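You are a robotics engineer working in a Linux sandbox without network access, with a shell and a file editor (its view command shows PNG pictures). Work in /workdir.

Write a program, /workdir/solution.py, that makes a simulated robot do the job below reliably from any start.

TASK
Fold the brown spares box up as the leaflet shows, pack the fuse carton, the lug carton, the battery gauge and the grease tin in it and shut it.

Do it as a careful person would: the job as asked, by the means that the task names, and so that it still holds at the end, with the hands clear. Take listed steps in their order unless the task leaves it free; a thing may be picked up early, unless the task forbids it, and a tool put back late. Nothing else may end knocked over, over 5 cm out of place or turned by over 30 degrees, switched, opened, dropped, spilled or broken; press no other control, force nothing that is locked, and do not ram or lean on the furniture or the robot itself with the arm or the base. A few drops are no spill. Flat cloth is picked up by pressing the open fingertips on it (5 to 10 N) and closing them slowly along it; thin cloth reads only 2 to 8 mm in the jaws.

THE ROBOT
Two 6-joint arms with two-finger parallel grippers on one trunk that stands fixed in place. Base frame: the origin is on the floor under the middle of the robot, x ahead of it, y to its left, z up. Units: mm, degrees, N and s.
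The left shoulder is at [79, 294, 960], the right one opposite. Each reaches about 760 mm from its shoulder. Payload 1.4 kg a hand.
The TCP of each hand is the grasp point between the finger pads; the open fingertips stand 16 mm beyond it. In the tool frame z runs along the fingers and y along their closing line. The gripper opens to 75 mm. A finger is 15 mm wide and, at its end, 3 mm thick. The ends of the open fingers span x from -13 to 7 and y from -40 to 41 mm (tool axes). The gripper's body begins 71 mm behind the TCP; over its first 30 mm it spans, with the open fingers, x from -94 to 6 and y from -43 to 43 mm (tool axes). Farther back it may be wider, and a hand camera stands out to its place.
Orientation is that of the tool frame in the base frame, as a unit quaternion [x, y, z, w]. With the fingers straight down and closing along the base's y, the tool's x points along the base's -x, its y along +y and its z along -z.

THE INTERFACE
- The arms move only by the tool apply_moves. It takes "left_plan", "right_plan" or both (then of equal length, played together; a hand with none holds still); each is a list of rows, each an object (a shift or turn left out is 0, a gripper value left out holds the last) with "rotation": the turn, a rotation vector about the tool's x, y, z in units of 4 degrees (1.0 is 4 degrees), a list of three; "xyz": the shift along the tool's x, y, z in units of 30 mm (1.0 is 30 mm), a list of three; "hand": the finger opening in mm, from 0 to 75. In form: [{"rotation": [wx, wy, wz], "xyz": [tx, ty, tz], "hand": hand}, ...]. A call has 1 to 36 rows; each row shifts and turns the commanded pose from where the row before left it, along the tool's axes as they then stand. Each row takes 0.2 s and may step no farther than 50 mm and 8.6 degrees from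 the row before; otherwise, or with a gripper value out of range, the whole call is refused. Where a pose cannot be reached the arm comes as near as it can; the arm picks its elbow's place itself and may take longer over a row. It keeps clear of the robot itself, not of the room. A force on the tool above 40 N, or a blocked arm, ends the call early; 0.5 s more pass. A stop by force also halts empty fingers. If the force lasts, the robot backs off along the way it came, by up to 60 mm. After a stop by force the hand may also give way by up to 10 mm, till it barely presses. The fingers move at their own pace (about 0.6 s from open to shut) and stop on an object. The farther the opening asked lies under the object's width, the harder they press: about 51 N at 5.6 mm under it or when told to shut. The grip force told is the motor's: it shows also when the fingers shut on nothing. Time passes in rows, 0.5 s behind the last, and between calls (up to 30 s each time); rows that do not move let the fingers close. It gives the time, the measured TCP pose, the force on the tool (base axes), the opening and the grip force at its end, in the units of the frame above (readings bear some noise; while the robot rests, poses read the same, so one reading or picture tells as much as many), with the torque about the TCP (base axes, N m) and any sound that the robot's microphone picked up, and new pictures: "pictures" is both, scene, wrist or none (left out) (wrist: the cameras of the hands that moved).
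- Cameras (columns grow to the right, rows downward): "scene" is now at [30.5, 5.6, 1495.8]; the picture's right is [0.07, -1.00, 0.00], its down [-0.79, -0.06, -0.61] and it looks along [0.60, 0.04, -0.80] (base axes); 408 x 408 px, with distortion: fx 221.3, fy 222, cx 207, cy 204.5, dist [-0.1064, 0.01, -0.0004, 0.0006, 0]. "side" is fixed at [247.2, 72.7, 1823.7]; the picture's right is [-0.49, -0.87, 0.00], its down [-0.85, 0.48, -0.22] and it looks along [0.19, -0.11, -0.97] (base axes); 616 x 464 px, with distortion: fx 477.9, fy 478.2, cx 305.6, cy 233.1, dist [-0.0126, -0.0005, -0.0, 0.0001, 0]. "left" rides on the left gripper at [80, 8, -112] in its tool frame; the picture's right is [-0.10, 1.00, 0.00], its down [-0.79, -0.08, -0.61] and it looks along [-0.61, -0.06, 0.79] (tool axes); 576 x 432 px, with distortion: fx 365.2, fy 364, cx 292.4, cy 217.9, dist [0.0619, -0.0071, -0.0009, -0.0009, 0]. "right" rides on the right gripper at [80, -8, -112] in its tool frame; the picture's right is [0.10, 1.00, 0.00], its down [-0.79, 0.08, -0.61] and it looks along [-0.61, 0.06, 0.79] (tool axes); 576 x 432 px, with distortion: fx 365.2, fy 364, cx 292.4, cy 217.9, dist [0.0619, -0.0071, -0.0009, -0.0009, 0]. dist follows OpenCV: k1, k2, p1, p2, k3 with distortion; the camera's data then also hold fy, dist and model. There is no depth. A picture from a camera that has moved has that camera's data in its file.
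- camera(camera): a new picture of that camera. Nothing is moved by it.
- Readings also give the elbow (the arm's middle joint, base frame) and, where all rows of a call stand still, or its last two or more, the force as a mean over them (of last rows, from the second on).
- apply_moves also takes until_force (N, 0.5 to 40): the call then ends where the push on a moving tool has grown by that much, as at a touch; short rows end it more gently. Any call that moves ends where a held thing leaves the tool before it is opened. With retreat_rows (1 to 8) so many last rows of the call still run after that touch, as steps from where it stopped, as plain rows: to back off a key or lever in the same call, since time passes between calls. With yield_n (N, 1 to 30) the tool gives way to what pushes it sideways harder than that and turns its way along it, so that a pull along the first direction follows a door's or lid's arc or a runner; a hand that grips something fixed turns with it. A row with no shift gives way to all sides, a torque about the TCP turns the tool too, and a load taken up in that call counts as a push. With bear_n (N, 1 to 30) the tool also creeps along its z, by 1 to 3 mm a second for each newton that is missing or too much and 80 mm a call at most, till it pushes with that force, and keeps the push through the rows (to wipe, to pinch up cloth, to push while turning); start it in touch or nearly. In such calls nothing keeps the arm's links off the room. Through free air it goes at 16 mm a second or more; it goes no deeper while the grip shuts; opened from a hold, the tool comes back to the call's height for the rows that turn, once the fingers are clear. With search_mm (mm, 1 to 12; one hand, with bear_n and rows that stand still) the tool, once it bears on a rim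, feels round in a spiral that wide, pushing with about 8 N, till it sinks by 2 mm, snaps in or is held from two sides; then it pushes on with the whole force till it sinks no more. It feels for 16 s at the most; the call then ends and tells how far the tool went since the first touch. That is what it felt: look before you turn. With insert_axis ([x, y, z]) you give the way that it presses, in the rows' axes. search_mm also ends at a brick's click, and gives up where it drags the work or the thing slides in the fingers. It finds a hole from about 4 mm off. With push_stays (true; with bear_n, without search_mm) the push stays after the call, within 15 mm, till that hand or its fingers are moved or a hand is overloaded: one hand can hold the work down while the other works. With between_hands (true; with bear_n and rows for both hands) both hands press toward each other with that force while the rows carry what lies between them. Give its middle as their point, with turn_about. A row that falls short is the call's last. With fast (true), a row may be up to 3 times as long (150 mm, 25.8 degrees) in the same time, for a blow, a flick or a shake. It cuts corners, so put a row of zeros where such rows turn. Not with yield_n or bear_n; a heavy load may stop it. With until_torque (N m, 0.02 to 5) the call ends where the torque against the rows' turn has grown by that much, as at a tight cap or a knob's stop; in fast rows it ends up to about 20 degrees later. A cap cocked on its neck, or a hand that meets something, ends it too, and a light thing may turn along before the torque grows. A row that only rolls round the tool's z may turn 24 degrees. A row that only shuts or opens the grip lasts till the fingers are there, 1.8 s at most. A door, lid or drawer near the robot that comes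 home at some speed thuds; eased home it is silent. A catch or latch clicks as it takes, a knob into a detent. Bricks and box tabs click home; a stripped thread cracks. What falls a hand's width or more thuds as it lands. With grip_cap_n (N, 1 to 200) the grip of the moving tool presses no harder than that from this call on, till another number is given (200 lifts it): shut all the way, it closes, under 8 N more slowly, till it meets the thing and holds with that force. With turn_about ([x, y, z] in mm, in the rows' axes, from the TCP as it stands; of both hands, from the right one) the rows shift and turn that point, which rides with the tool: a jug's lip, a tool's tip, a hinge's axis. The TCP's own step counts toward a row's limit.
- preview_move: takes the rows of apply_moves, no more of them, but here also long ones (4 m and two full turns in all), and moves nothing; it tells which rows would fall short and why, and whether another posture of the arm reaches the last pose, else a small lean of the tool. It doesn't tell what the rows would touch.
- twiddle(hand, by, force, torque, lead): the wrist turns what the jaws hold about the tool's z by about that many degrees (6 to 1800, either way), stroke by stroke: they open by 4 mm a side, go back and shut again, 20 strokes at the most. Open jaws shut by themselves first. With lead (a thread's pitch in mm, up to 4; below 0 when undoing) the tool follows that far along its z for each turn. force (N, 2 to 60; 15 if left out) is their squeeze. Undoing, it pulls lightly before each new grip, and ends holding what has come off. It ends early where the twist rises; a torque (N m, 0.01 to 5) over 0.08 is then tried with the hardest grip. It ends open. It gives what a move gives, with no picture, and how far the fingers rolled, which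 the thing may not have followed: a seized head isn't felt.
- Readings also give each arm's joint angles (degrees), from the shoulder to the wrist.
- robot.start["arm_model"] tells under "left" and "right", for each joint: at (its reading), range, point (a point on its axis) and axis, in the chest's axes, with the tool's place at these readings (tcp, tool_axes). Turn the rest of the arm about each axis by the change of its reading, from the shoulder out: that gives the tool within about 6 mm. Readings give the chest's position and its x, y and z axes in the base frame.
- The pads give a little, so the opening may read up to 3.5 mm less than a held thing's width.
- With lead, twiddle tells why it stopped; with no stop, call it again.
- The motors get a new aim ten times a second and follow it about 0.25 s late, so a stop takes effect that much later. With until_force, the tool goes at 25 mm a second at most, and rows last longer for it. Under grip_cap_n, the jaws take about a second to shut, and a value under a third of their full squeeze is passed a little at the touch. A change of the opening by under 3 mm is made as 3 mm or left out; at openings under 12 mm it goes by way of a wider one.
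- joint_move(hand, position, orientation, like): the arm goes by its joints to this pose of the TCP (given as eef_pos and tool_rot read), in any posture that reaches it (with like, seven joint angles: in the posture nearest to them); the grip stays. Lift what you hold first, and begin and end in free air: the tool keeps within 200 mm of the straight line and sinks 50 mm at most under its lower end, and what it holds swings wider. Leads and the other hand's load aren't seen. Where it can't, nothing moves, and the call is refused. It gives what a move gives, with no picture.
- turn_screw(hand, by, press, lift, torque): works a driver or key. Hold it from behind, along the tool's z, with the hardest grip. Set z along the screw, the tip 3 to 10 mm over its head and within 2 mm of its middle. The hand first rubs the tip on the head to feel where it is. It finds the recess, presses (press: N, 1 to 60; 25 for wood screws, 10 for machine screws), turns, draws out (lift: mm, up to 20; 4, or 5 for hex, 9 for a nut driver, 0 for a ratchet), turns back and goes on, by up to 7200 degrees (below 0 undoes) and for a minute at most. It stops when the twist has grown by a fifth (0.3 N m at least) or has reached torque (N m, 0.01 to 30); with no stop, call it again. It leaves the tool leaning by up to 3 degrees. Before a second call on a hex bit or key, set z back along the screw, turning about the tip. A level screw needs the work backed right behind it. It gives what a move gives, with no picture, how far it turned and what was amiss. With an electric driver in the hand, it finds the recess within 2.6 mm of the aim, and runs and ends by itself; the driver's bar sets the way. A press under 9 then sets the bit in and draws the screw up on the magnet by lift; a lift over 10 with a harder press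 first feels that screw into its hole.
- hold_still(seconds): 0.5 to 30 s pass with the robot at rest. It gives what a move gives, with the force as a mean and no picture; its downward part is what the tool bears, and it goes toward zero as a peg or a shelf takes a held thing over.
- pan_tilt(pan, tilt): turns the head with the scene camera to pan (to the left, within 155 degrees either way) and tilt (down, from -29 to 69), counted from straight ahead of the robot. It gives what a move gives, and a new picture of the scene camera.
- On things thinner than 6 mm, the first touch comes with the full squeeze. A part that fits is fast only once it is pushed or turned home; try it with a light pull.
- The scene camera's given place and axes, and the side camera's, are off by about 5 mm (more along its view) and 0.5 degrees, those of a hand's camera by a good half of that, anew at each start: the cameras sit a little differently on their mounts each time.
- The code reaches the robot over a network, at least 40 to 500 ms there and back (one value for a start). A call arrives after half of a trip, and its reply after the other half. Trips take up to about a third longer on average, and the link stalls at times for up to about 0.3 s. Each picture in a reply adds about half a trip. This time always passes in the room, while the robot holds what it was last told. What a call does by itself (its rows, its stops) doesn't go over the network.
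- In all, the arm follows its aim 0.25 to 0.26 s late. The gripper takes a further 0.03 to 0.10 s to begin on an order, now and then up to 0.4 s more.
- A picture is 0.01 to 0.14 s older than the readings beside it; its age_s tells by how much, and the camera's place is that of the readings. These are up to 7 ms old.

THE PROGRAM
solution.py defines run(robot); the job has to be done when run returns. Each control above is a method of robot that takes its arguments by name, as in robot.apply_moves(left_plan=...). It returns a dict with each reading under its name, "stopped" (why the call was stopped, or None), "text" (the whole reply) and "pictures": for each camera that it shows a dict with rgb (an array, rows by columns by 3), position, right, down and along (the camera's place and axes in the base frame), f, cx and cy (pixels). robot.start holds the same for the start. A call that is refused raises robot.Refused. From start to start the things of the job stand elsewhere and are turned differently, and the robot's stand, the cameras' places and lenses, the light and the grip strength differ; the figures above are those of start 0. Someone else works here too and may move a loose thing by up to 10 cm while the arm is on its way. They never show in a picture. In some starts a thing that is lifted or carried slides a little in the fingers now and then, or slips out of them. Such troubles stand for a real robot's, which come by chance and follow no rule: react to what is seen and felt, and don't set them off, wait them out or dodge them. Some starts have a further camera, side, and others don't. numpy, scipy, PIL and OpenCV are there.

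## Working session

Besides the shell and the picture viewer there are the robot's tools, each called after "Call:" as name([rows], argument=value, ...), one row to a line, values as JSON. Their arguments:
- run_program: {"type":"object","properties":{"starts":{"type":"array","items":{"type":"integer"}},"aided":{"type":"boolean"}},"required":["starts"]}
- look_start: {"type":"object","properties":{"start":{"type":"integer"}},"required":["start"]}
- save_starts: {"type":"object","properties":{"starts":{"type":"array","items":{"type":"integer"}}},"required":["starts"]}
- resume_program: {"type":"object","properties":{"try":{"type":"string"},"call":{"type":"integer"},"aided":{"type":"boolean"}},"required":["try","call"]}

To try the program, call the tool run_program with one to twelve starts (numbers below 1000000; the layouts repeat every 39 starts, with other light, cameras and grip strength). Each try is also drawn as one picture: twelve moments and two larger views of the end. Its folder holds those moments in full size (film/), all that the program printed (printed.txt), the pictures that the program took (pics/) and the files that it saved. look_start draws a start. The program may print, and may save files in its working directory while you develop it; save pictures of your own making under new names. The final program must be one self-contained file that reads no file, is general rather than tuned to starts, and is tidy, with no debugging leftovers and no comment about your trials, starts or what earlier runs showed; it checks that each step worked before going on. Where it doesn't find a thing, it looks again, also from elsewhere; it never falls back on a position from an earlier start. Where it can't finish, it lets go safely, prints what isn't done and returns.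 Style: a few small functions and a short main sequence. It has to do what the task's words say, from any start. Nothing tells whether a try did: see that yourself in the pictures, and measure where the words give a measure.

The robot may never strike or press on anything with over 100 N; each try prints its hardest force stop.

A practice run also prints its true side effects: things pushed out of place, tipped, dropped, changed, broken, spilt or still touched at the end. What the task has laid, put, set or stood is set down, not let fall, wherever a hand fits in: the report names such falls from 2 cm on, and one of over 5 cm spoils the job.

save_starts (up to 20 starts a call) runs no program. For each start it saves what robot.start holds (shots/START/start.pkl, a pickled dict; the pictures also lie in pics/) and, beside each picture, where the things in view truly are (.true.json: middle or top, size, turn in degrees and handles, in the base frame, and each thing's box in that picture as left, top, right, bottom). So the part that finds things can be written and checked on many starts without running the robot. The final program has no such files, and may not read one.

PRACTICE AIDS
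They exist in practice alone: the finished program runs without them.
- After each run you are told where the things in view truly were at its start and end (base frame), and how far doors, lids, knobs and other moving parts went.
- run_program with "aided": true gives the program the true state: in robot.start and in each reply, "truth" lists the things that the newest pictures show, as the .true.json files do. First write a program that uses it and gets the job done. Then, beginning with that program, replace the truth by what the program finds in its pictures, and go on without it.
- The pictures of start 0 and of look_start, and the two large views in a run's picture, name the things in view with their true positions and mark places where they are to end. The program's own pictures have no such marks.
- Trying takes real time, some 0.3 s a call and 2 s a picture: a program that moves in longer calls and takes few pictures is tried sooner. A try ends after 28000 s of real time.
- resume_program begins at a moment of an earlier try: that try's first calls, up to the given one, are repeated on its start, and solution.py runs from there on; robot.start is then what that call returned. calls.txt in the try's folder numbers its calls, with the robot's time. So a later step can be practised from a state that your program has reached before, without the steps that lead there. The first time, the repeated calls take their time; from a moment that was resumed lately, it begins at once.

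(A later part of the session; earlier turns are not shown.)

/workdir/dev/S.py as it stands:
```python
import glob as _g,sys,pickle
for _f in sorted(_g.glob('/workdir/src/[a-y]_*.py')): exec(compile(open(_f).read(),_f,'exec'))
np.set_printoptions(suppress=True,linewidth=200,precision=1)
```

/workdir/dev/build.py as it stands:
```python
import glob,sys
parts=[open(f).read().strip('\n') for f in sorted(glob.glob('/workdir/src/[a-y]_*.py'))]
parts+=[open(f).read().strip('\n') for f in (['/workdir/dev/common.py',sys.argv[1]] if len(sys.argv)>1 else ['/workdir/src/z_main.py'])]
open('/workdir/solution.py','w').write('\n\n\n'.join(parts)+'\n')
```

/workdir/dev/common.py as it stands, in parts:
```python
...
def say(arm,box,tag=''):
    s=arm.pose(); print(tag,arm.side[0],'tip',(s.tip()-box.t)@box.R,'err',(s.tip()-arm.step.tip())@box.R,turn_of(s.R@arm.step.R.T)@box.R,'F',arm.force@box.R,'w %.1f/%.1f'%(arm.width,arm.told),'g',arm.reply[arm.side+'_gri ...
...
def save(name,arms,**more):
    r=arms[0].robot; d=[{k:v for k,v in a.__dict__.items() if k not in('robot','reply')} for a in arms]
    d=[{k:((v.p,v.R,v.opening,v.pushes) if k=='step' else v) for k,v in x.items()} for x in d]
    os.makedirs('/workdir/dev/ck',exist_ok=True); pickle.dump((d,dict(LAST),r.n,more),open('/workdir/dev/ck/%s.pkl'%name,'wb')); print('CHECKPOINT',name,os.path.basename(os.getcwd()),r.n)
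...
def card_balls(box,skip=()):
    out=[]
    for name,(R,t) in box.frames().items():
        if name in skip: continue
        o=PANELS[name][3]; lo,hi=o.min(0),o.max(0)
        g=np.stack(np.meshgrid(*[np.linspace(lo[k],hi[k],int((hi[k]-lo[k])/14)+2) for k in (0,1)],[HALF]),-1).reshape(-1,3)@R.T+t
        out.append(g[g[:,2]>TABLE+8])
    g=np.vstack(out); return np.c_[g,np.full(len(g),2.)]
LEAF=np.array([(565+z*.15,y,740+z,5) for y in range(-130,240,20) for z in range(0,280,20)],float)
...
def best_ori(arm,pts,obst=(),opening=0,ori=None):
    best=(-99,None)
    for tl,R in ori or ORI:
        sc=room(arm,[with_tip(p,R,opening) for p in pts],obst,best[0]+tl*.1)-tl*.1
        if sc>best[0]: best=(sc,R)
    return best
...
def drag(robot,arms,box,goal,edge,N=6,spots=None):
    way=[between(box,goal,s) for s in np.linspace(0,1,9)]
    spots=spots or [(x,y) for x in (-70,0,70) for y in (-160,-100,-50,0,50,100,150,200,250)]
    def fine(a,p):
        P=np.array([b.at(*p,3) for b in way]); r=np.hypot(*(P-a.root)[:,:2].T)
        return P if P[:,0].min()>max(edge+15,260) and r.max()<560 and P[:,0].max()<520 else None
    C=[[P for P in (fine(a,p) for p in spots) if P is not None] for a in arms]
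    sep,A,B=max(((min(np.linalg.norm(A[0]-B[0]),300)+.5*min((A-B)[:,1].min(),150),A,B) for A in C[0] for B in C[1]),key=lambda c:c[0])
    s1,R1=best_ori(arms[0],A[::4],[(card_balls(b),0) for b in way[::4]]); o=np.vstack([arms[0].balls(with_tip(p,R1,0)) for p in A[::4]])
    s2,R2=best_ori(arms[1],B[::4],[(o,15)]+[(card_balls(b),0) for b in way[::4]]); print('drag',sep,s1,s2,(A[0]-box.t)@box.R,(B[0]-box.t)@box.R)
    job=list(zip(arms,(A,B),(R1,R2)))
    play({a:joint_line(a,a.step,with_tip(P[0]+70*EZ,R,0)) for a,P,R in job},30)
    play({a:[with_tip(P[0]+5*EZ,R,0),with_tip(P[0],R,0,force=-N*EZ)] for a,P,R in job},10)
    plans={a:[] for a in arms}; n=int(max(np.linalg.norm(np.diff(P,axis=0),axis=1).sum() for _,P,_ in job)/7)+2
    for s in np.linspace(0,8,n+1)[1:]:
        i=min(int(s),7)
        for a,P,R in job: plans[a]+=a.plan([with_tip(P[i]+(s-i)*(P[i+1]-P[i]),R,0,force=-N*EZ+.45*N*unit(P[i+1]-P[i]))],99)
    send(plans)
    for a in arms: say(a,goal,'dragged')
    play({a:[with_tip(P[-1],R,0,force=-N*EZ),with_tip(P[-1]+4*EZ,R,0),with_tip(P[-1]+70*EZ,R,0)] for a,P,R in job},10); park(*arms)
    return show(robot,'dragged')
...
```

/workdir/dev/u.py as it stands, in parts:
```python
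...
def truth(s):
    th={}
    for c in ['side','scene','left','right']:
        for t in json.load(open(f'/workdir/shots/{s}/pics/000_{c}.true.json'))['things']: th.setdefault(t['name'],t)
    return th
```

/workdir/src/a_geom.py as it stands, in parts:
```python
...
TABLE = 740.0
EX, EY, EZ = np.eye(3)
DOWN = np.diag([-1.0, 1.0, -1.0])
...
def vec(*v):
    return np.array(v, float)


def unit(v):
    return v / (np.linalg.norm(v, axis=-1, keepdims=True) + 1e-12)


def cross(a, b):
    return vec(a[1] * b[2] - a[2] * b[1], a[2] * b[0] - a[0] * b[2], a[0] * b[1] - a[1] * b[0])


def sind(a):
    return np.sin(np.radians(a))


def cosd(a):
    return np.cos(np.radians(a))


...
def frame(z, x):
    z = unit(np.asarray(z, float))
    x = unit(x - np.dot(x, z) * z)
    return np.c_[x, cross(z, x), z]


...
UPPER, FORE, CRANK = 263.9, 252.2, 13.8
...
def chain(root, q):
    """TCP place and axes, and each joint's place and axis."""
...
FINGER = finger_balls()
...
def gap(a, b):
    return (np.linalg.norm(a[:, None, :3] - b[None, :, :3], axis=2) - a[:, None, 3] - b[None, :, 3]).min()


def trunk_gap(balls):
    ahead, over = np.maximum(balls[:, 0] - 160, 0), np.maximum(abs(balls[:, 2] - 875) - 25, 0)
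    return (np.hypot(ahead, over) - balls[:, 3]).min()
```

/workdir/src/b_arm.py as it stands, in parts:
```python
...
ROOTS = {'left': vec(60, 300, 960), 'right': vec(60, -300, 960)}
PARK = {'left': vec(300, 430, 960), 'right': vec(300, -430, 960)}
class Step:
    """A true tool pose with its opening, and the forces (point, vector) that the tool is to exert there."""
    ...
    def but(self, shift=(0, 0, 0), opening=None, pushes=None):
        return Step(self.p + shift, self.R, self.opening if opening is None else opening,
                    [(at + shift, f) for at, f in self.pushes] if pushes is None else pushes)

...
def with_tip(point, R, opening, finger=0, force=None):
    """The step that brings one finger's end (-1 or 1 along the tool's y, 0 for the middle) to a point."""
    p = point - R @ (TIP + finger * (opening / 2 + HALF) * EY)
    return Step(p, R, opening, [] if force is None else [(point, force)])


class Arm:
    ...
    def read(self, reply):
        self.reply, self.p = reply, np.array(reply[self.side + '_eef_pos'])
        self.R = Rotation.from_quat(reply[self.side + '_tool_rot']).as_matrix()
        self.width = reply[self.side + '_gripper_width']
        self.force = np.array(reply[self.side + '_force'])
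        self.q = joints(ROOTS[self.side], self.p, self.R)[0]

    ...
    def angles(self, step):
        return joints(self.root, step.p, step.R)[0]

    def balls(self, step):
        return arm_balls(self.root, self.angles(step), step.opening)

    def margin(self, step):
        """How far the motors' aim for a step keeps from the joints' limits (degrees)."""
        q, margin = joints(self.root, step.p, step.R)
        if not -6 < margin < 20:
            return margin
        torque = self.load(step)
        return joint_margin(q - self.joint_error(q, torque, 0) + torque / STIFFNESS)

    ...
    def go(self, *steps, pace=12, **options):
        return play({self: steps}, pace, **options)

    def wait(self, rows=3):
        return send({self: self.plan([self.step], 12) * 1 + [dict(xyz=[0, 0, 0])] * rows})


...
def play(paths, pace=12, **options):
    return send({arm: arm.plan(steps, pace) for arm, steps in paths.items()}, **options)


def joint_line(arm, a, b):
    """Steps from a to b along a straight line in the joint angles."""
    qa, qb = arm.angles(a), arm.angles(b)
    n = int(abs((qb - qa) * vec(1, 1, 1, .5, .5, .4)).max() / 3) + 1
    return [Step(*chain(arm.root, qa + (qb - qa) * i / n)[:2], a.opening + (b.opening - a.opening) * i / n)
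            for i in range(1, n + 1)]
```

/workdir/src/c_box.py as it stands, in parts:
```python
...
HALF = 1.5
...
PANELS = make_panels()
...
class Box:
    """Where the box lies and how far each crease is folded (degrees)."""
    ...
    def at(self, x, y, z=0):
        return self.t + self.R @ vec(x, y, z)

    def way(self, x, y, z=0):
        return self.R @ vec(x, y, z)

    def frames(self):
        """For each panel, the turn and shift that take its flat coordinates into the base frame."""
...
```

View /tmp/m.png

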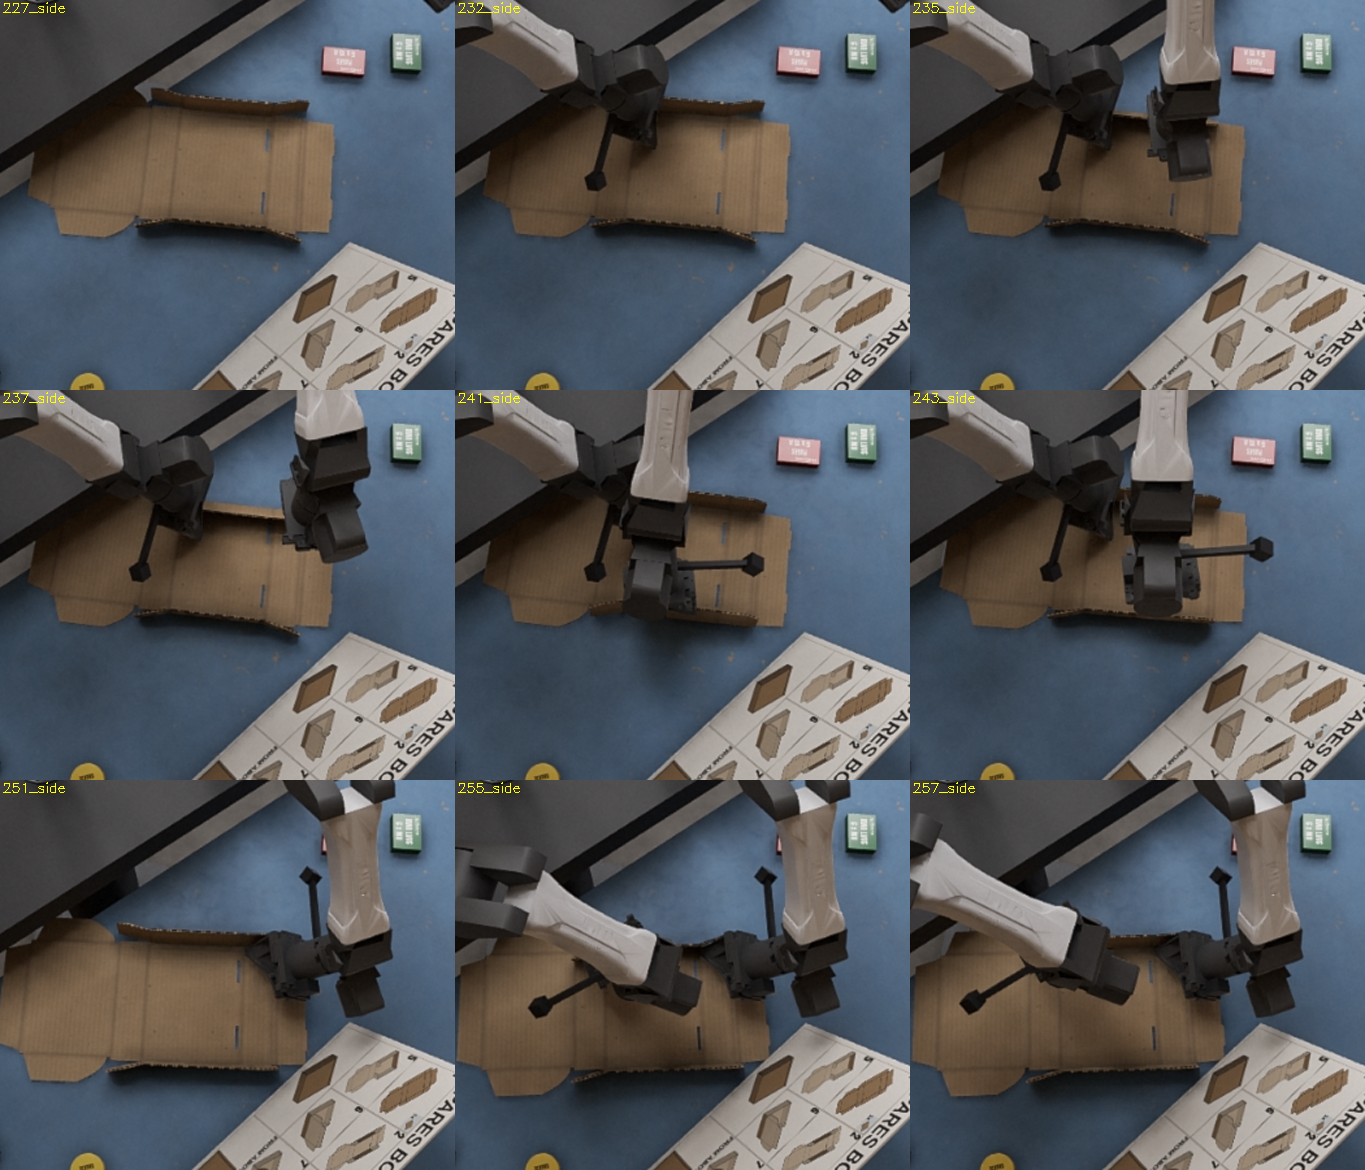

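```bash
cd /workdir
cat >> dev/common.py <<'E'
# ---- planning v2
OB={'box':None,'arms':[]}
def slack_of(arm,s,obst,card=None):
    m=arm.margin(s)
    if m<0: return m-20
    B=arm.balls(s); hi=B[2*len(FINGER):]
    return min(m*2+2,trunk_gap(B)-18,(hi[:,2]-hi[:,3]).min()-TABLE+5,gap(B,LEAF)-5,*(gap(B,o)-k for o,k in obst if len(o)))
def room(arm,steps,obst=(),floor=-99):
    m=25
    for s in steps:
        m=min(m,arm.margin(s)*2+2)
        if m<floor: return m
    for s in steps:
        m=min(m,slack_of(arm,s,obst))
        if m<floor: return m
    return m
def route(a,goal):
    other=[b for b in OB['arms'] if b is not a][0]
    obst=[(other.balls(other.step),15),(card_balls(OB['box']),5)]
    def sl(s):
        B=a.balls(s); return min(slack_of(a,s,obst),(B[:,2]-B[:,3]).min()-TABLE-20)
    need=min(12,sl(a.step)-2,sl(goal)-2); rng=np.random.default_rng(0); qa,qb=a.angles(a.step),a.angles(goal); best=(-999,None)
    for i in range(150):
        via=[Step(*chain(a.root,qa+(qb-qa)*t+rng.normal(0,1,6)*vec(8,8,8,12,12,25)*min(2,.3+i/30)+vec(0,-8,-4,10,0,0))[:2],goal.opening) for t in ([] if i==0 else [.5] if i%2 else [.25,.75])]
        P=[a.step,*via,goal]; path=[s for x,y in zip(P,P[1:]) for s in joint_line(a,x,y)]; m=99
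        for s in path[::2]:
            m=min(m,sl(s))
            if m<best[0]: break
        if m>best[0]: best=(m,path)
        if m>=need: break
    if best[0]<need or i>20: print('   route',a.side,i,'%.0f need %.0f'%(best[0],need))
    return best[1]
def hover(a,step,**k):
    a.go(*route(a,step),pace=30,**k)
def park(*arms):
    for a in arms: a.grip=0; hover(a,Step(PARK[a.side],DOWN,75))
_show,_restore,_setup=show,restore,setup
def show(robot,tag='',cam=None):
    OB['box']=_show(robot,tag,cam); return OB['box']
def restore(robot,name):
    arms,box=_restore(robot,name); OB['arms']=arms; return arms,box
def setup(robot):
    arms,box=_setup(robot); OB['arms']=arms; return arms,box
def bent(box,**k): return Box(box.x,box.y,box.yaw,{**box.angles,**k.pop('a',{}),**k})
def face_grip(box,name,at,zdir,c,w,back=0):
    R,t=box.frames()[name]; z=R@vec(*zdir,0); Q=frame(z,c*cross(R[:,2],z))
    return Step(R@vec(*at,HALF)+t-back*Q[:,2],Q,w)
def hinge_of(box,name):
    R,t=box.frames()[name]; return R@PANELS[name][1]+t,R@PANELS[name][2]
def couple(at,axis,M):
    e=unit(cross(axis,vec(.3,.5,.8))); f=cross(axis,e)*M*20
    return [(at+50*e,f),(at,-f)]
def plan_hold(arm,box,spots,others,skip=()):
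    best=(-99,); cb=card_balls(box,skip)
    for k,p in enumerate(spots):
        sc,R=best_ori(arm,[box.at(*p,3),box.at(*p,70)],[(others,15),(cb,0)])
        if sc-k>best[0]: best=(sc-k,p,R)
        if sc>20: break
    print('hold %.1f'%best[0],best[1],box.R.T@best[2][:,2]); return best[1:]
def hold(arm,box,p,R,N=14):
    P=box.at(*p,3); hover(arm,with_tip(P+70*EZ,R,0)); arm.go(with_tip(P+6*EZ,R,0),pace=15); arm.go(with_tip(P,R,0),with_tip(P,R,0,force=-N*EZ),pace=4); return P
def unhold(arm):
    arm.go(arm.step.but(pushes=[]),arm.step.but(70*EZ,pushes=[]),pace=10); park(arm)
def ear_twist(robot,arms,box,s,f,K=.003,top=150):
    name=('front ear' if f<0 else 'back ear',s); a=arms[int(box.way(0,f)[1]<0)]; h=arms[1-arms.index(a)]
    def S(box,b,lean,c,w,back=0):
        return face_grip(bent(box,a={name:b,('side',s):min(84,box.angles['side',s])}),name,(s*125,f*(73.3+36)),(-s*cosd(lean),-f*sind(lean)),c,w,back)
    b0=box.angles[name]; cb=card_balls(box,[name]); best=(-99,)
    def poses(l,c): return [S(box,b0,l,c,30,60),S(box,b0,l,c,30),S(box,45,l,c,3),S(box,100,l,c,3),S(box,top,l,c,3),S(box,85,l,c,20,60)]
    for l in (0,15,-15,30,-30,45):
        for c in (1,-1):
            sc=room(a,poses(l,c),[(cb,-12)],best[0])-abs(l)*.1
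            if sc>best[0]: best=(sc,l,c)
    print(name,best); _,l,c=best
    spots=[(0,200),(50,200),(-50,200),(0,140),(-50,140),(0,100)] if f<0 else [(0,-150),(-50,-150),(50,-150),(0,-100),(-40,-50)]
    P=hold(h,box,*plan_hold(h,box,spots,np.vstack([a.balls(x) for x in poses(l,c)]))); box=show(robot,'held')
    hover(a,S(box,b0,l,c,30,60)); a.go(S(box,b0,l,c,30)); a.grip=40; a.go(S(box,b0,l,c,3)); a.wait(); say(a,box,'grip')
    H,ax=hinge_of(box,name); d=(H-P)*vec(1,1,0)
    def T(b,M):
        x=S(box,b,l,c,3); x.pushes=couple(H,ax,M)+[(H,-M*ax[2]*1000*cross(EZ,d)/(d@d))]; return x
    b=b0
    for b1 in (30,70,110,top):
        a.go(*[T(x,K*min(x-b0,.34*x+12)) for x in np.linspace(b,b1,5)[1:]],pace=10); b=b1; say(a,box,'tw%d'%b); show(robot)
    a.go(*[T(x,0) for x in (130,110,85)]); a.grip=0; a.go(S(box,85,l,c,20)); a.go(S(box,85,l,c,20,60)); park(a); unhold(h)
    return show(robot,'end')
E
cat > dev/t8.py <<'E'
def trial(robot):
    arms,box=restore(robot,'side2')
    box=drag(robot,arms,box,Box(420,0,185,box.angles),180,spots=[(x,y) for x in (-50,0,50) for y in (-160,-150,150,200,250)]); save('dr2',arms)
    for f in (-1,1):
        for s in (1,-1):
            box=ear_twist(robot,arms,box,s,f)
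    save('ears',arms)
E
cd dev; python3 build.py t8.py
```

```text
(no output)
```

Call:
resume_program(try="024_start1", call=187, aided=true)

```text
start 1: the program ran to its end; ended at 421 s after 31 calls; force stops 1, the hardest at 40 N; side effects: none; picture: runs/027_start1/film.png
truly, at the start (base frame, mm): brown spares box middle [319.0, 90.0, 741.0], turned 176.0 degrees; fuse carton middle [310.0, 347.0, 749.0], turned -131.0 degrees; brown spares box inside top [319.0, 88.0, 743.0], turned 176.0 degrees; lug carton middle [359.0, 444.0, 750.0], turned -39.0 degrees; battery gauge middle [385.0, -407.0, 750.0], turned -174.0 degrees; grease tin middle [508.0, -290.0, 749.0], turned -113.0 degrees; brown spares box lid middle [305.0, -106.0, 741.0], turned to 0.0 degrees (shut 90.0, open 0.0); brown spares box lid flap middle [298.0, -196.0, 741.0], turned to 0.0 degrees (shut 90.0, open 0.0); brown spares box left lid wing middle [414.0, -117.0, 741.0], turned to 0.0 degrees (shut 90.0, open 0.0); brown spares box back wall middle [311.0, -10.0, 741.0], turned to -0.0 degrees (shut 90.0, open 0.0); brown spares box right lid wing middle [194.0, -101.0, 741.0], turned to 0.0 degrees (shut 90.0, open 0.0); brown spares box front wall middle [326.0, 191.0, 741.0], turned to -0.0 degrees (shut 90.0, open 0.0); brown spares box wall top middle [328.0, 218.0, 741.0], turned to -0.0 degrees (shut 90.0, open 0.0); brown spares box right front ear middle [206.0, 201.0, 741.0], turned to -0.0 degrees (shut 90.0, open 0.0); brown spares box inner wall middle [330.0, 245.0, 741.0], turned to 0.0 degrees (shut 90.0, open 0.0); brown spares box left back ear middle [432.0, -18.0, 741.0], turned to 0.0 degrees (shut 90.0, open 0.0)
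truly, at the end (base frame, mm): brown spares box middle [406.0, 14.0, 742.0], turned 176.0 degrees; fuse carton middle [310.0, 347.0, 749.0], turned -131.0 degrees; brown spares box inside top [406.0, 12.0, 743.0], turned 176.0 degrees; lug carton middle [359.0, 444.0, 750.0], turned -39.0 degrees; battery gauge middle [385.0, -407.0, 750.0], turned -174.0 degrees; grease tin middle [508.0, -290.0, 749.0], turned -113.0 degrees; brown spares box lid flap middle [384.0, -273.0, 742.0], turned to 0.4 degrees (shut 90.0, open 0.0); brown spares box right lid wing middle [281.0, -177.0, 742.0], turned to 0.5 degrees (shut 90.0, open 0.0); brown spares box lid middle [391.0, -182.0, 741.0], turned to 0.3 degrees (shut 90.0, open 0.0); brown spares box inner wall middle [418.0, 168.0, 741.0], turned to 0.1 degrees (shut 90.0, open 0.0); brown spares box wall top middle [416.0, 141.0, 742.0], turned to -0.1 degrees (shut 90.0, open 0.0); brown spares box left lid wing middle [501.0, -194.0, 742.0], turned to 0.3 degrees (shut 90.0, open 0.0); brown spares box right front ear middle [342.0, 96.0, 769.0], turned to 81.5 degrees (shut 90.0, open 0.0); brown spares box front wall middle [414.0, 114.0, 742.0], turned to 0.0 degrees (shut 90.0, open 0.0); brown spares box right back ear middle [293.0, -77.0, 765.0], turned to -14.1 degrees (shut 90.0, open 0.0); brown spares box back wall middle [398.0, -87.0, 742.0], turned to -0.4 degrees (shut 90.0, open 0.0)
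truly, parts that move: brown spares box lid turns from 90 (shut) to 0 (open) degrees: 0 at the start, 0 to 1.1 on the way, 0.3 at the end; brown spares box lid flap turns from 90 (shut) to 0 (open) degrees: 0 at the start, 0 to 0.4 on the way, 0.4 at the end; brown spares box left lid wing turns from 90 (shut) to 0 (open) degrees: 0 at the start, 0 to 0.3 on the way, 0.3 at the end; brown spares box back wall turns from 90 (shut) to 0 (open) degrees: -0 at the start, -0.9 to 0.1 on the way, -0.4 at the end; brown spares box right lid wing turns from 90 (shut) to 0 (open) degrees: 0 at the start, 0 to 0.5 on the way, 0.5 at the end; brown spares box front wall turns from 90 (shut) to 0 (open) degrees: -0 at the start, -0.2 to 0.5 on the way, 0 at the end; brown spares box wall top turns from 90 (shut) to 0 (open) degrees: -0 at the start, -0.3 to -0 on the way, -0.1 at the end; brown spares box right front ear turns from 90 (shut) to 0 (open) degrees: -0 at the start, -14 to 150.7 on the way, 81.5 at the end
```

```bash
cd /workdir; dev/p 200 | sed 's/stops so far.*//'
```

```text
  ## resume ([341.0, 74.0, 742.0], 140.0, 0) rfe=-14 rbe=-14 lbe=-15 rs=85
drag 375.0 25.0 22.0 [ -50. -160.    3.] [-50. 150.   3.]
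   !! 190 stopped in row 9 (right hand): the force on the tool passed its limit at 40 N (the readings are from after the stop); the commanded pose is now the measured one 
dragged l tip [ -47.3 -156.     1.8] err [ 2.7  4.  -1.2] [ 1.  -0.7 -0.1] F [-4.7 -0.2  5. ] w 0.0/0.0 g 40.6 
dragged r tip [-41.8 150.7   2.2] err [ 8.2  0.7 -0.8] [ 0.1 -2.4 -0.1] F [ 5.6 -0.5  7.7] w 0.0/0.0 g 0.1 
  ## dragged ([406.0, 14.0, 742.0], 176.0, 0) rfe=-14 rbe=-14
CHECKPOINT dr2 027_start1 195
('front ear', 1) (np.float64(0.9607643583301524), 15, -1)
hold 25.0 (0, 200) [ 0.  0. -1.]
  ## held ([406.0, 14.0, 742.0], 176.0, 0) rbe=-14 lbe=-15 rs=84 ls=84
grip l tip [ 101.2 -100.5   14.1] err [-3.7  1.  -0.4] [ 0.1  1.  -1.5] F [ 0.1 -1.9  2. ] w 2.0/0.0 g 53.0 
tw30 l tip [ 81.3 -97.7  16.2] err [-2.3  0.7 -0.6] [ 0.   0.5 -0.3] F [ 2.1 -0.9  0.8] w 2.0/0.0 g 52.5 
  ##  ([406.0, 14.0, 742.0], 176.0, 0) rfe=30 rs=84
tw70 l tip [ 70.5 -82.9  17.5] err [-0.4  0.3 -0.6] [ 0.   0.2 -0.3] F [ 2.8 -0.7  0. ] w 2.0/0.0 g 53.1 
  ##  ([406.0, 14.0, 742.0], 176.0, 0) rfe=70 rs=84
tw110 l tip [ 70.8 -63.3  18. ] err [-0.   0.1 -0.1] [ 0.   0.2 -1. ] F [ 2.3 -2.2  0. ] w 2.0/0.0 g 53.5 
  ##  ([406.0, 14.0, 743.0], 176.0, 0) rfe=111 rs=83 bw=-1 lid=1
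tw150 l tip [ 84.1 -48.9  15.9] err [ 0.6 -0.7 -0.9] [-0.3 -0.1 -0.9] F [-3.   1.2 -1.8] w 2.0/0.0 g 53.1 
  ##  ([406.0, 14.0, 743.0], 176.0, 0) rfe=151 rs=84 bw=-1 lid=1
  ## end ([406.0, 14.0, 742.0], 176.0, 0) rfe=82 rbe=-14
('front ear', -1) (-99,)
Traceback (most recent call last):
  File "solution.py", line 698, in run
    try: trial(Counted(robot))
         ~~~~~^^^^^^^^^^^^^^^^
  File "solution.py", line 955, in trial
    box=ear_twist(robot,arms,box,s,f)
  File "solution.py", line 936, in ear_twist
    print(name,best); _,l,c=best
                      ^^^^^
ValueError: not enough values to unpack (expected 3, got 1)
```

```bash
cd /workdir
cat > dev/r2.py <<'E'
exec(open('/workdir/dev/S.py').read())
def J(root,p,R):
    x,z=R[...,0],R[...,2]; w=p-44.5*x-166*z-root; yaw=np.arctan2(w[...,1],w[...,0]); o=0*yaw
    out=np.stack([np.cos(yaw),np.sin(yaw),o],-1); n=np.stack([-np.sin(yaw),np.cos(yaw),o],-1); dot=lambda a,b:(a*b).sum(-1)
    d=unit(z-dot(z,n)[...,None]*n); r=dot(w-74*d,out)-20; h=w[...,2]-74*d[...,2]; span=np.hypot(r,h)
    el=np.arccos(np.clip((span**2-UPPER**2-FORE**2)/(2*UPPER*FORE),-1,1)); lift=np.arctan2(r,h)-np.arctan2(FORE*np.sin(el),UPPER+FORE*np.cos(el))
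    pitch=np.arctan2(dot(d,out),d[...,2])%(2*np.pi); x0=np.cross(n,d)
    q=np.degrees(np.stack([yaw,lift,el,pitch-lift-el,np.arcsin(np.clip(dot(z,n),-1,1)),np.arctan2(dot(x,np.cross(z,x0)),dot(x,x0))],-1))+vec(0,0,CRANK,-CRANK,0,0)
    return q,np.min([110-abs(q[...,0]),118-q[...,1],172-q[...,2],q[...,2]-22,88-abs(q[...,3]),88-abs(q[...,4]),118-abs(q[...,5]),(UPPER+FORE-span)*3-3],0)
def face_grip(box,name,at,zdir,c,w,back=0):
    R,t=box.frames()[name]; z=R@vec(*zdir,0); Q=frame(z,c*cross(R[:,2],z))
    return Step(R@vec(*at,HALF)+t-back*Q[:,2],Q,w)
xs=np.arange(240,620,20); ys=np.arange(-300,301,50)
def ear(s,f,yaw,b0,b1):
    name=('front ear' if f<0 else 'back ear',s); best=np.full((len(xs),len(ys)),-99.)
    G=np.stack([*np.meshgrid(xs,ys,indexing='ij'),best*0],-1)
    for l in (0,15,-15,30,-30,45):
        for c in (1,-1):
            st=[]
            for b,back in ((b0,45),(b0,0),((b0+b1)/2,0),(b1,0),(.66*(b1-18),45)):
                B=Box(0,0,yaw,{name:b,('side',s):84}); x=face_grip(B,name,(s*125,f*109),(-s*cosd(l),-f*sind(l)),c,3,back); x.p-=B.at(s*96,f*73)*vec(1,1,0); st.append(x)
            for root in ROOTS.values():
                best=np.maximum(best,np.min([J(root,x.p+G,x.R)[1] for x in st],0))
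    return best
if __name__=='__main__':
  for b0,b1 in ((-14,150),(-14,100),(50,150)):
    print(b0,b1,'max hinge x with margin>8, by y',ys)
    for yaw in range(0,360,30):
        m=ear(1,-1,yaw,b0,b1); print(yaw,[int(xs[m[:,j]>8].max()) if (m[:,j]>8).any() else 0 for j in range(len(ys))])
E
python3 dev/r2.py; python3 - <<'E'
import sys; sys.path.insert(0,'/workdir/dev'); from u import *
for s in sorted(range(39),key=lambda s:truth(s)['brown spares box']['centre'][0]):
    t=truth(s); print(s,t['brown spares box']['centre'][:2],t['brown spares box']['yaw'],end=' | ')
E
```

```text
-14 150 max hinge x with margin>8, by y [-300 -250 -200 -150 -100  -50    0   50  100  150  200  250  300]
0 [520, 520, 520, 500, 500, 480, 440, 400, 0, 0, 0, 520, 520]
30 [0, 340, 380, 420, 480, 460, 420, 380, 340, 260, 0, 0, 0]
60 [0, 0, 240, 240, 260, 280, 280, 320, 300, 0, 0, 0, 0]
90 [0, 0, 300, 360, 400, 460, 420, 440, 400, 380, 320, 0, 0]
120 [460, 340, 0, 360, 440, 480, 520, 540, 560, 560, 580, 520, 460]
150 [600, 600, 580, 560, 480, 0, 500, 540, 560, 580, 600, 600, 600]
180 [600, 580, 580, 580, 580, 540, 500, 460, 400, 320, 520, 600, 600]
210 [360, 440, 460, 500, 540, 540, 500, 480, 440, 380, 260, 0, 360]
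240 [0, 0, 0, 320, 340, 360, 360, 380, 360, 360, 260, 0, 0]
270 [0, 0, 0, 240, 340, 400, 440, 400, 380, 340, 320, 0, 0]
300 [400, 320, 0, 0, 300, 380, 440, 480, 500, 520, 520, 480, 400]
330 [560, 540, 540, 520, 0, 0, 0, 460, 480, 500, 520, 540, 560]
-14 100 max hinge x with margin>8, by y [-300 -250 -200 -150 -100  -50    0   50  100  150  200  250  300]
0 [520, 520, 520, 500, 500, 500, 500, 480, 460, 440, 360, 520, 520]
30 [0, 340, 380, 420, 480, 460, 420, 380, 340, 300, 260, 0, 0]
60 [320, 0, 300, 360, 420, 440, 480, 500, 520, 480, 480, 380, 320]
90 [560, 560, 480, 400, 460, 500, 520, 540, 560, 560, 580, 580, 560]
120 [600, 600, 580, 560, 540, 500, 520, 560, 580, 600, 600, 600, 600]
150 [600, 600, 600, 600, 580, 560, 520, 520, 560, 580, 600, 600, 600]
180 [600, 580, 580, 580, 580, 560, 540, 500, 460, 400, 520, 580, 600]
210 [380, 440, 460, 500, 540, 520, 500, 480, 440, 380, 320, 0, 380]
240 [300, 260, 320, 360, 400, 440, 480, 500, 520, 540, 480, 380, 300]
270 [560, 560, 560, 240, 480, 520, 540, 540, 540, 560, 560, 560, 560]
300 [600, 600, 580, 560, 540, 500, 480, 500, 560, 600, 600, 600, 600]
330 [560, 580, 600, 600, 600, 560, 520, 460, 480, 500, 520, 540, 560]
50 150 max hinge x with margin>8, by y [-300 -250 -200 -150 -100  -50    0   50  100  150  200  250  300]
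0 [600, 600, 580, 540, 520, 480, 480, 540, 600, 600, 600, 600, 600]
30 [600, 600, 600, 600, 600, 580, 540, 480, 500, 520, 540, 560, 600]
60 [540, 540, 540, 520, 520, 520, 520, 500, 480, 460, 540, 540, 540]
90 [300, 400, 480, 540, 520, 480, 440, 440, 380, 380, 320, 240, 300]
120 [420, 340, 340, 400, 460, 480, 520, 540, 560, 560, 580, 520, 420]
150 [600, 600, 580, 560, 480, 520, 540, 580, 580, 600, 600, 600, 600]
180 [600, 600, 600, 600, 580, 540, 540, 560, 600, 600, 600, 600, 600]
210 [600, 600, 600, 600, 600, 580, 540, 520, 540, 580, 600, 600, 600]
240 [580, 580, 580, 580, 580, 560, 540, 500, 480, 420, 500, 580, 580]
270 [380, 440, 480, 480, 540, 520, 480, 460, 420, 380, 320, 240, 380]
300 [380, 280, 340, 380, 400, 440, 460, 480, 500, 520, 520, 480, 380]
330 [560, 540, 540, 520, 500, 540, 540, 560, 560, 560, 560, 560, 560]
1 [319.0, 90.0] 176.0 | 28 [341.0, -16.0] 166.0 | 38 [343.0, -5.0] -168.0 | 23 [345.0, 222.0] 149.0 | 5 [367.0, -42.0] 169.0 | 13 [367.0, 98.0] -157.0 | 6 [370.0, 4.0] -14.0 | 37 [378.0, 85.0] 149.0 | 11 [385.0, 181.0] -148.0 | 7 [388.0, 128.0] -153.0 | 3 [395.0, 60.0] 11.0 | 30 [401.0, 118.0] 140.0 | 14 [404.0, 86.0] 143.0 | 9 [408.0, 29.0] -13.0 | 0 [416.0, 65.0] -169.0 | 29 [418.0, 68.0] 165.0 | 8 [422.0, 78.0] -37.0 | 36 [426.0, 44.0] 141.0 | 10 [430.0, -117.0] -11.0 | 21 [438.0, 224.0] 164.0 | 34 [438.0, 29.0] 176.0 | 2 [439.0, 100.0] -156.0 | 19 [443.0, 35.0] -172.0 | 12 [452.0, -10.0] 160.0 | 33 [465.0, -25.0] -174.0 | 15 [469.0, 219.0] -154.0 | 18 [472.0, 127.0] -164.0 | 32 [479.0, 92.0] 154.0 | 22 [494.0, 141.0] -180.0 | 4 [499.0, 61.0] -179.0 | 16 [501.0, 18.0] -5.0 | 27 [505.0, 104.0] -156.0 | 24 [506.0, 231.0] 175.0 | 35 [506.0, 91.0] -174.0 | 31 [507.0, 116.0] -176.0 | 26 [510.0, 138.0] 154.0 | 17 [521.0, 92.0] -166.0 | 20 [528.0, 100.0] 157.0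 | 25 [554.0, 115.0] 160.0 | 
```

```bash
cd /workdir; python3 - <<'E'
import re
s=open('dev/common.py').read()
s=s.replace("""; a=arms[int(box.way(0,f)[1]<0)]; h=arms[1-arms.index(a)]
    def S(box,b""","""
    def S(box,b""")
s=s.replace("""    for l in (0,15,-15,30,-30,45):
        for c in (1,-1):
            sc=room(a,poses(l,c),[(cb,-12)],best[0])-abs(l)*.1
            if sc>best[0]: best=(sc,l,c)
    print(name,best); _,l,c=best
    spots=[(0,200),(50,200),(-50,200),(0,140),(-50,140),(0,100)] if f<0 else [(0,-150),(-50,-150),(50,-150),(0,-100),(-40,-50)]
""","""    for a in arms:
      for l in (0,15,-15,30,-30,45):
        for c in (1,-1):
            sc=room(a,poses(l,c),[(cb,-12)],best[0])-abs(l)*.1
            if sc>best[0]: best=(sc,l,c,a)
    print(name,best[:3],best[3].side); _,l,c,a=best; h=arms[1-arms.index(a)]
    spots=[(x,y) for y in ((200,280,140) if h.side=='right' else (-160,-110)) for x in (0,60,-60)]
""")
s=s.replace("S(box,b0,l,c,30,60)","S(box,b0,l,c,30,48)").replace("S(box,85,l,c,20,60)","S(box,85,l,c,20,48)")
s=s.replace("b=b1; say(a,box,'tw%d'%b); show(robot)","b=b1\n    say(a,box,'tw%d'%b); show(robot)")
s=s.replace("    play({a:joint_line(a,a.step,with_tip(P[0]+70*EZ,R,0)) for a,P,R in job},30)","    for a,P,R in job: hover(a,with_tip(P[0]+70*EZ,R,0))")
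open('dev/common.py','w').write(s)
E
cat > dev/t8.py <<'E'
def trial(robot):
    arms,box=restore(robot,'dr2')
    for f in (-1,1): box=ear_twist(robot,arms,box,1,f)
    box=drag(robot,arms,box,Box(345,0,180,box.angles),180,spots=[(x,y) for x in (-50,0,50) for y in (-160,-150,150,200,250)]); save('dr3',arms)
    for f in (-1,1): box=ear_twist(robot,arms,box,-1,f)
    box=drag(robot,arms,box,Box(400,0,180,box.angles),180,spots=[(x,y) for x in (-50,0,50) for y in (-160,-150,150,200,250)])
    save('ears',arms)
E
cd dev; python3 build.py t8.py
```

```text
(no output)
```

Call:
resume_program(try="027_start1", call=195, aided=true)

```text
start 1: the program ran to its end; ended at 664 s after 97 calls; force stops 1, the hardest at 40 N; side effects: none; picture: runs/028_start1/film.png
truly, at the start (base frame, mm): brown spares box middle [319.0, 90.0, 741.0], turned 176.0 degrees; fuse carton middle [310.0, 347.0, 749.0], turned -131.0 degrees; brown spares box inside top [319.0, 88.0, 743.0], turned 176.0 degrees; lug carton middle [359.0, 444.0, 750.0], turned -39.0 degrees; battery gauge middle [385.0, -407.0, 750.0], turned -174.0 degrees; grease tin middle [508.0, -290.0, 749.0], turned -113.0 degrees; brown spares box lid middle [305.0, -106.0, 741.0], turned to 0.0 degrees (shut 90.0, open 0.0); brown spares box lid flap middle [298.0, -196.0, 741.0], turned to 0.0 degrees (shut 90.0, open 0.0); brown spares box left lid wing middle [414.0, -117.0, 741.0], turned to 0.0 degrees (shut 90.0, open 0.0); brown spares box back wall middle [311.0, -10.0, 741.0], turned to -0.0 degrees (shut 90.0, open 0.0); brown spares box right lid wing middle [194.0, -101.0, 741.0], turned to 0.0 degrees (shut 90.0, open 0.0); brown spares box front wall middle [326.0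, 191.0, 741.0], turned to -0.0 degrees (shut 90.0, open 0.0); brown spares box wall top middle [328.0, 218.0, 741.0], turned to -0.0 degrees (shut 90.0, open 0.0); brown spares box right front ear middle [206.0, 201.0, 741.0], turned to -0.0 degrees (shut 90.0, open 0.0); brown spares box inner wall middle [330.0, 245.0, 741.0], turned to 0.0 degrees (shut 90.0, open 0.0); brown spares box left back ear middle [432.0, -18.0, 741.0], turned to 0.0 degrees (shut 90.0, open 0.0)
truly, at the end (base frame, mm): brown spares box middle [370.0, 11.0, 742.0], turned 178.0 degrees; fuse carton middle [310.0, 347.0, 749.0], turned -131.0 degrees; brown spares box inside top [370.0, 10.0, 743.0], turned 178.0 degrees; lug carton middle [359.0, 444.0, 750.0], turned -39.0 degrees; battery gauge middle [385.0, -407.0, 750.0], turned -174.0 degrees; grease tin middle [508.0, -290.0, 749.0], turned -113.0 degrees; brown spares box lid flap middle [358.0, -276.0, 742.0], turned to 0.4 degrees (shut 90.0, open 0.0); brown spares box lid middle [362.0, -185.0, 741.0], turned to 0.0 degrees (shut 90.0, open 0.0); brown spares box right lid wing middle [251.0, -183.0, 742.0], turned to 0.5 degrees (shut 90.0, open 0.0); brown spares box left lid wing middle [472.0, -192.0, 742.0], turned to 0.7 degrees (shut 90.0, open 0.0); brown spares box inner wall middle [377.0, 166.0, 742.0], turned to 0.1 degrees (shut 90.0, open 0.0); brown spares box wall top middle [375.0, 140.0, 742.0], turned to -0.1 degrees (shut 90.0, open 0.0); brown spares box back wall middle [366.0, -89.0, 742.0], turned to -0.1 degrees (shut 90.0, open 0.0); brown spares box right back ear middle [294.0, -63.0, 769.0], turned to 80.8 degrees (shut 90.0, open 0.0); brown spares box right front ear middle [303.0, 92.0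, 769.0], turned to 80.9 degrees (shut 90.0, open 0.0); brown spares box front wall middle [374.0, 112.0, 742.0], turned to 0.0 degrees (shut 90.0, open 0.0)
truly, parts that move: brown spares box lid turns from 90 (shut) to 0 (open) degrees: 0 at the start, 0 to 1.8 on the way, 0 at the end; brown spares box lid flap turns from 90 (shut) to 0 (open) degrees: 0 at the start, 0 to 0.4 on the way, 0.4 at the end; brown spares box left lid wing turns from 90 (shut) to 0 (open) degrees: 0 at the start, 0 to 0.7 on the way, 0.7 at the end; brown spares box back wall turns from 90 (shut) to 0 (open) degrees: -0 at the start, -2.4 to 1.8 on the way, -0.1 at the end; brown spares box right lid wing turns from 90 (shut) to 0 (open) degrees: 0 at the start, 0 to 0.5 on the way, 0.5 at the end; brown spares box front wall turns from 90 (shut) to 0 (open) degrees: -0 at the start, -0.2 to 1 on the way, 0 at the end; brown spares box wall top turns from 90 (shut) to 0 (open) degrees: -0 at the start, -0.4 to -0 on the way, -0.1 at the end; brown spares box right front ear turns from 90 (shut) to 0 (open) degrees: -0 at the start, -14 to 150.9 on the way, 80.9 at the end
```

```bash
cd /workdir; dev/p 200 | sed 's/stops so far.*//'
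```

```text
  ## resume ([406.0, 14.0, 742.0], 176.0, 0) rfe=-14 rbe=-14
('front ear', 1) (np.float64(0.9607643583301524), 15, -1) left
hold 25.0 (0, 200) [ 0.  0. -1.]
  ## held ([406.0, 14.0, 742.0], 176.0, 0) rbe=-14 lbe=-15 rs=84 ls=84
grip l tip [ 101.6 -100.5   12.9] err [-3.3  0.9 -1.6] [-0.1  0.8 -1.5] F [ 0.5 -2.1  1.1] w 2.0/0.0 g 52.7 
tw150 l tip [ 84.1 -48.5  15.1] err [ 0.6 -0.3 -1.7] [-0.1 -0.2 -1.1] F [-2.7  2.5 -1.9] w 2.0/0.0 g 53.3 
  ##  ([406.0, 14.0, 743.0], 176.0, 0) rfe=151 rs=84 bw=-1 lid=1
  ## end ([406.0, 14.0, 742.0], 176.0, 0) rfe=81 rbe=-14
('back ear', 1) (np.float64(19.16636425028674), 0, 1) left
hold 20.5 (0, 200) [ 0.  -0.7 -0.7]
  ## held ([406.0, 14.0, 742.0], 176.0, 0) rfe=81 rbe=-14 lbe=-15 rs=84 ls=84
grip l tip [105.8 105.5  12.5] err [-0.1  0.2 -0.6] [ 0.1  0.2 -0.1] F [0.8 1.1 2. ] w 2.0/0.0 g 51.1 
tw150 l tip [80.4 43.6 15. ] err [-1.1 -1.1 -0.7] [-0.1 -0.2  0.4] F [-0.6  1.1 -1.5] w 2.0/0.0 g 51.6 
  ##  ([406.0, 14.0, 742.0], 176.0, 0) rfe=81 rbe=150 lbe=-14 rs=84
  ## end ([406.0, 14.0, 742.0], 176.0, 0) rfe=81 rbe=81 bw=-1 lid=1
drag 375.0 25.0 12.804245944510427 [ -50. -160.    3.] [-50. 150.   3.]
dragged l tip [ -49.7 -160.     2.7] err [ 0.3 -0.  -0.3] [ 0.  -0.1 -0.2] F [-2.9 -0.1  4.9] w 0.0/0.0 g 40.8 
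dragged r tip [-49.8 150.5   4.3] err [0.2 0.5 1.3] [0.5 0.4 0.5] F [-3.9 -0.4  4.7] w 0.0/0.0 g 40.7 
  ## dragged ([361.0, 5.0, 742.0], 178.0, 0) rfe=81 rbe=81
CHECKPOINT dr3 028_start1 244
('front ear', -1) (np.float64(12.279379509488422), 0, -1) left
hold 25.0 (0, 200) [ 0.  0. -1.]
  ## held ([361.0, 5.0, 742.0], 178.0, 0) rfe=81 rbe=81 lbe=-14 rs=83 ls=84
grip l tip [-107.2 -108.4   11.1] err [ 0.1  2.8 -1.8] [ 0.2  0.1 -0.2] F [ 4.  -0.9  0.6] w 2.0/0.0 g 52.9 
tw150 l tip [-48.7 -58.3  18.4] err [ 29.7 -18.8   2.4] [ -3.   -4.1 -14.1] F [-0.4 -1.   1.5] w 3.1/0.0 g 52.7 
  ##  ([341.0, 5.0, 742.0], -175.0, 0) fw=1 lfe=126 ls=71
  ## end ([347.0, 5.0, 742.0], -177.0, 0) rfe=81 lfe=72 rbe=81
('back ear', -1) (np.float64(-38.14073480507081), 30, 1) right
hold 25.0 (0, -160) [ 0.  0. -1.]
  ## held ([347.0, 5.0, 742.0], -177.0, 0) rfe=81 lfe=72 rbe=81 rs=83 ls=68
   !! 269 None right hand out of reach, approached as far as the arm can: row 15 (row 15: joint 4 at its end (1 is at the shoulder); short by 15.0 mm and 4.0 degrees
   !! 270 None right hand out of reach, approached as far as the arm can: row 23 (row 23: joint 4 at its end (1 is at the shoulder); short by 12.0 mm and 3.0 degrees
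   !! 271 None right hand out of reach, approached as far as the arm can: row 3 (row 3: joint 4 at its end (1 is at the shoulder); short by 10.0 mm and 2.0 degrees) 
grip r tip [-120.9  122.5   23.9] err [ 0.5 -1.2 -0.3] [-0.2  0.2  0.6] F [0.7 9.9 9. ] w 0.0/0.0 g 40.5 
tw150 r tip [-51.1  14.8   2.7] err [ 36.  -32.  -16.6] [-5.5 -2.9  3.6] F [-5.2 -3.9  2.3] w 0.0/0.0 g 40.4 
  ##  ([338.0, 12.0, 741.0], -178.0, 0) rfe=81 lfe=72 lbe=153 rs=83 ls=53
  ## end ([338.0, 12.0, 742.0], -178.0, 0) rfe=81 rbe=81
drag 375.0 25.0 25.0 [ -50. -160.    3.] [-50. 150.   3.]
dragged l tip [ -38.9 -162.5    1.5] err [11.1 -2.5 -1.5] [-0.8 -2.2 -1.1] F [ 5.9 -1.7  5.2] w 0.0/0.0 g 40.8 
dragged r tip [ 13.3 107.5   1.1] err [ 63.3 -42.5  -1.9] [ -7.  -13.1   4.7] F [ 8.2  1.3 17.3] w 0.0/0.0 g 40.7 
  ## dragged ([370.0, 11.0, 742.0], 178.0, 0) rfe=81 rbe=81 lw=1
CHECKPOINT ears 028_start1 292
```

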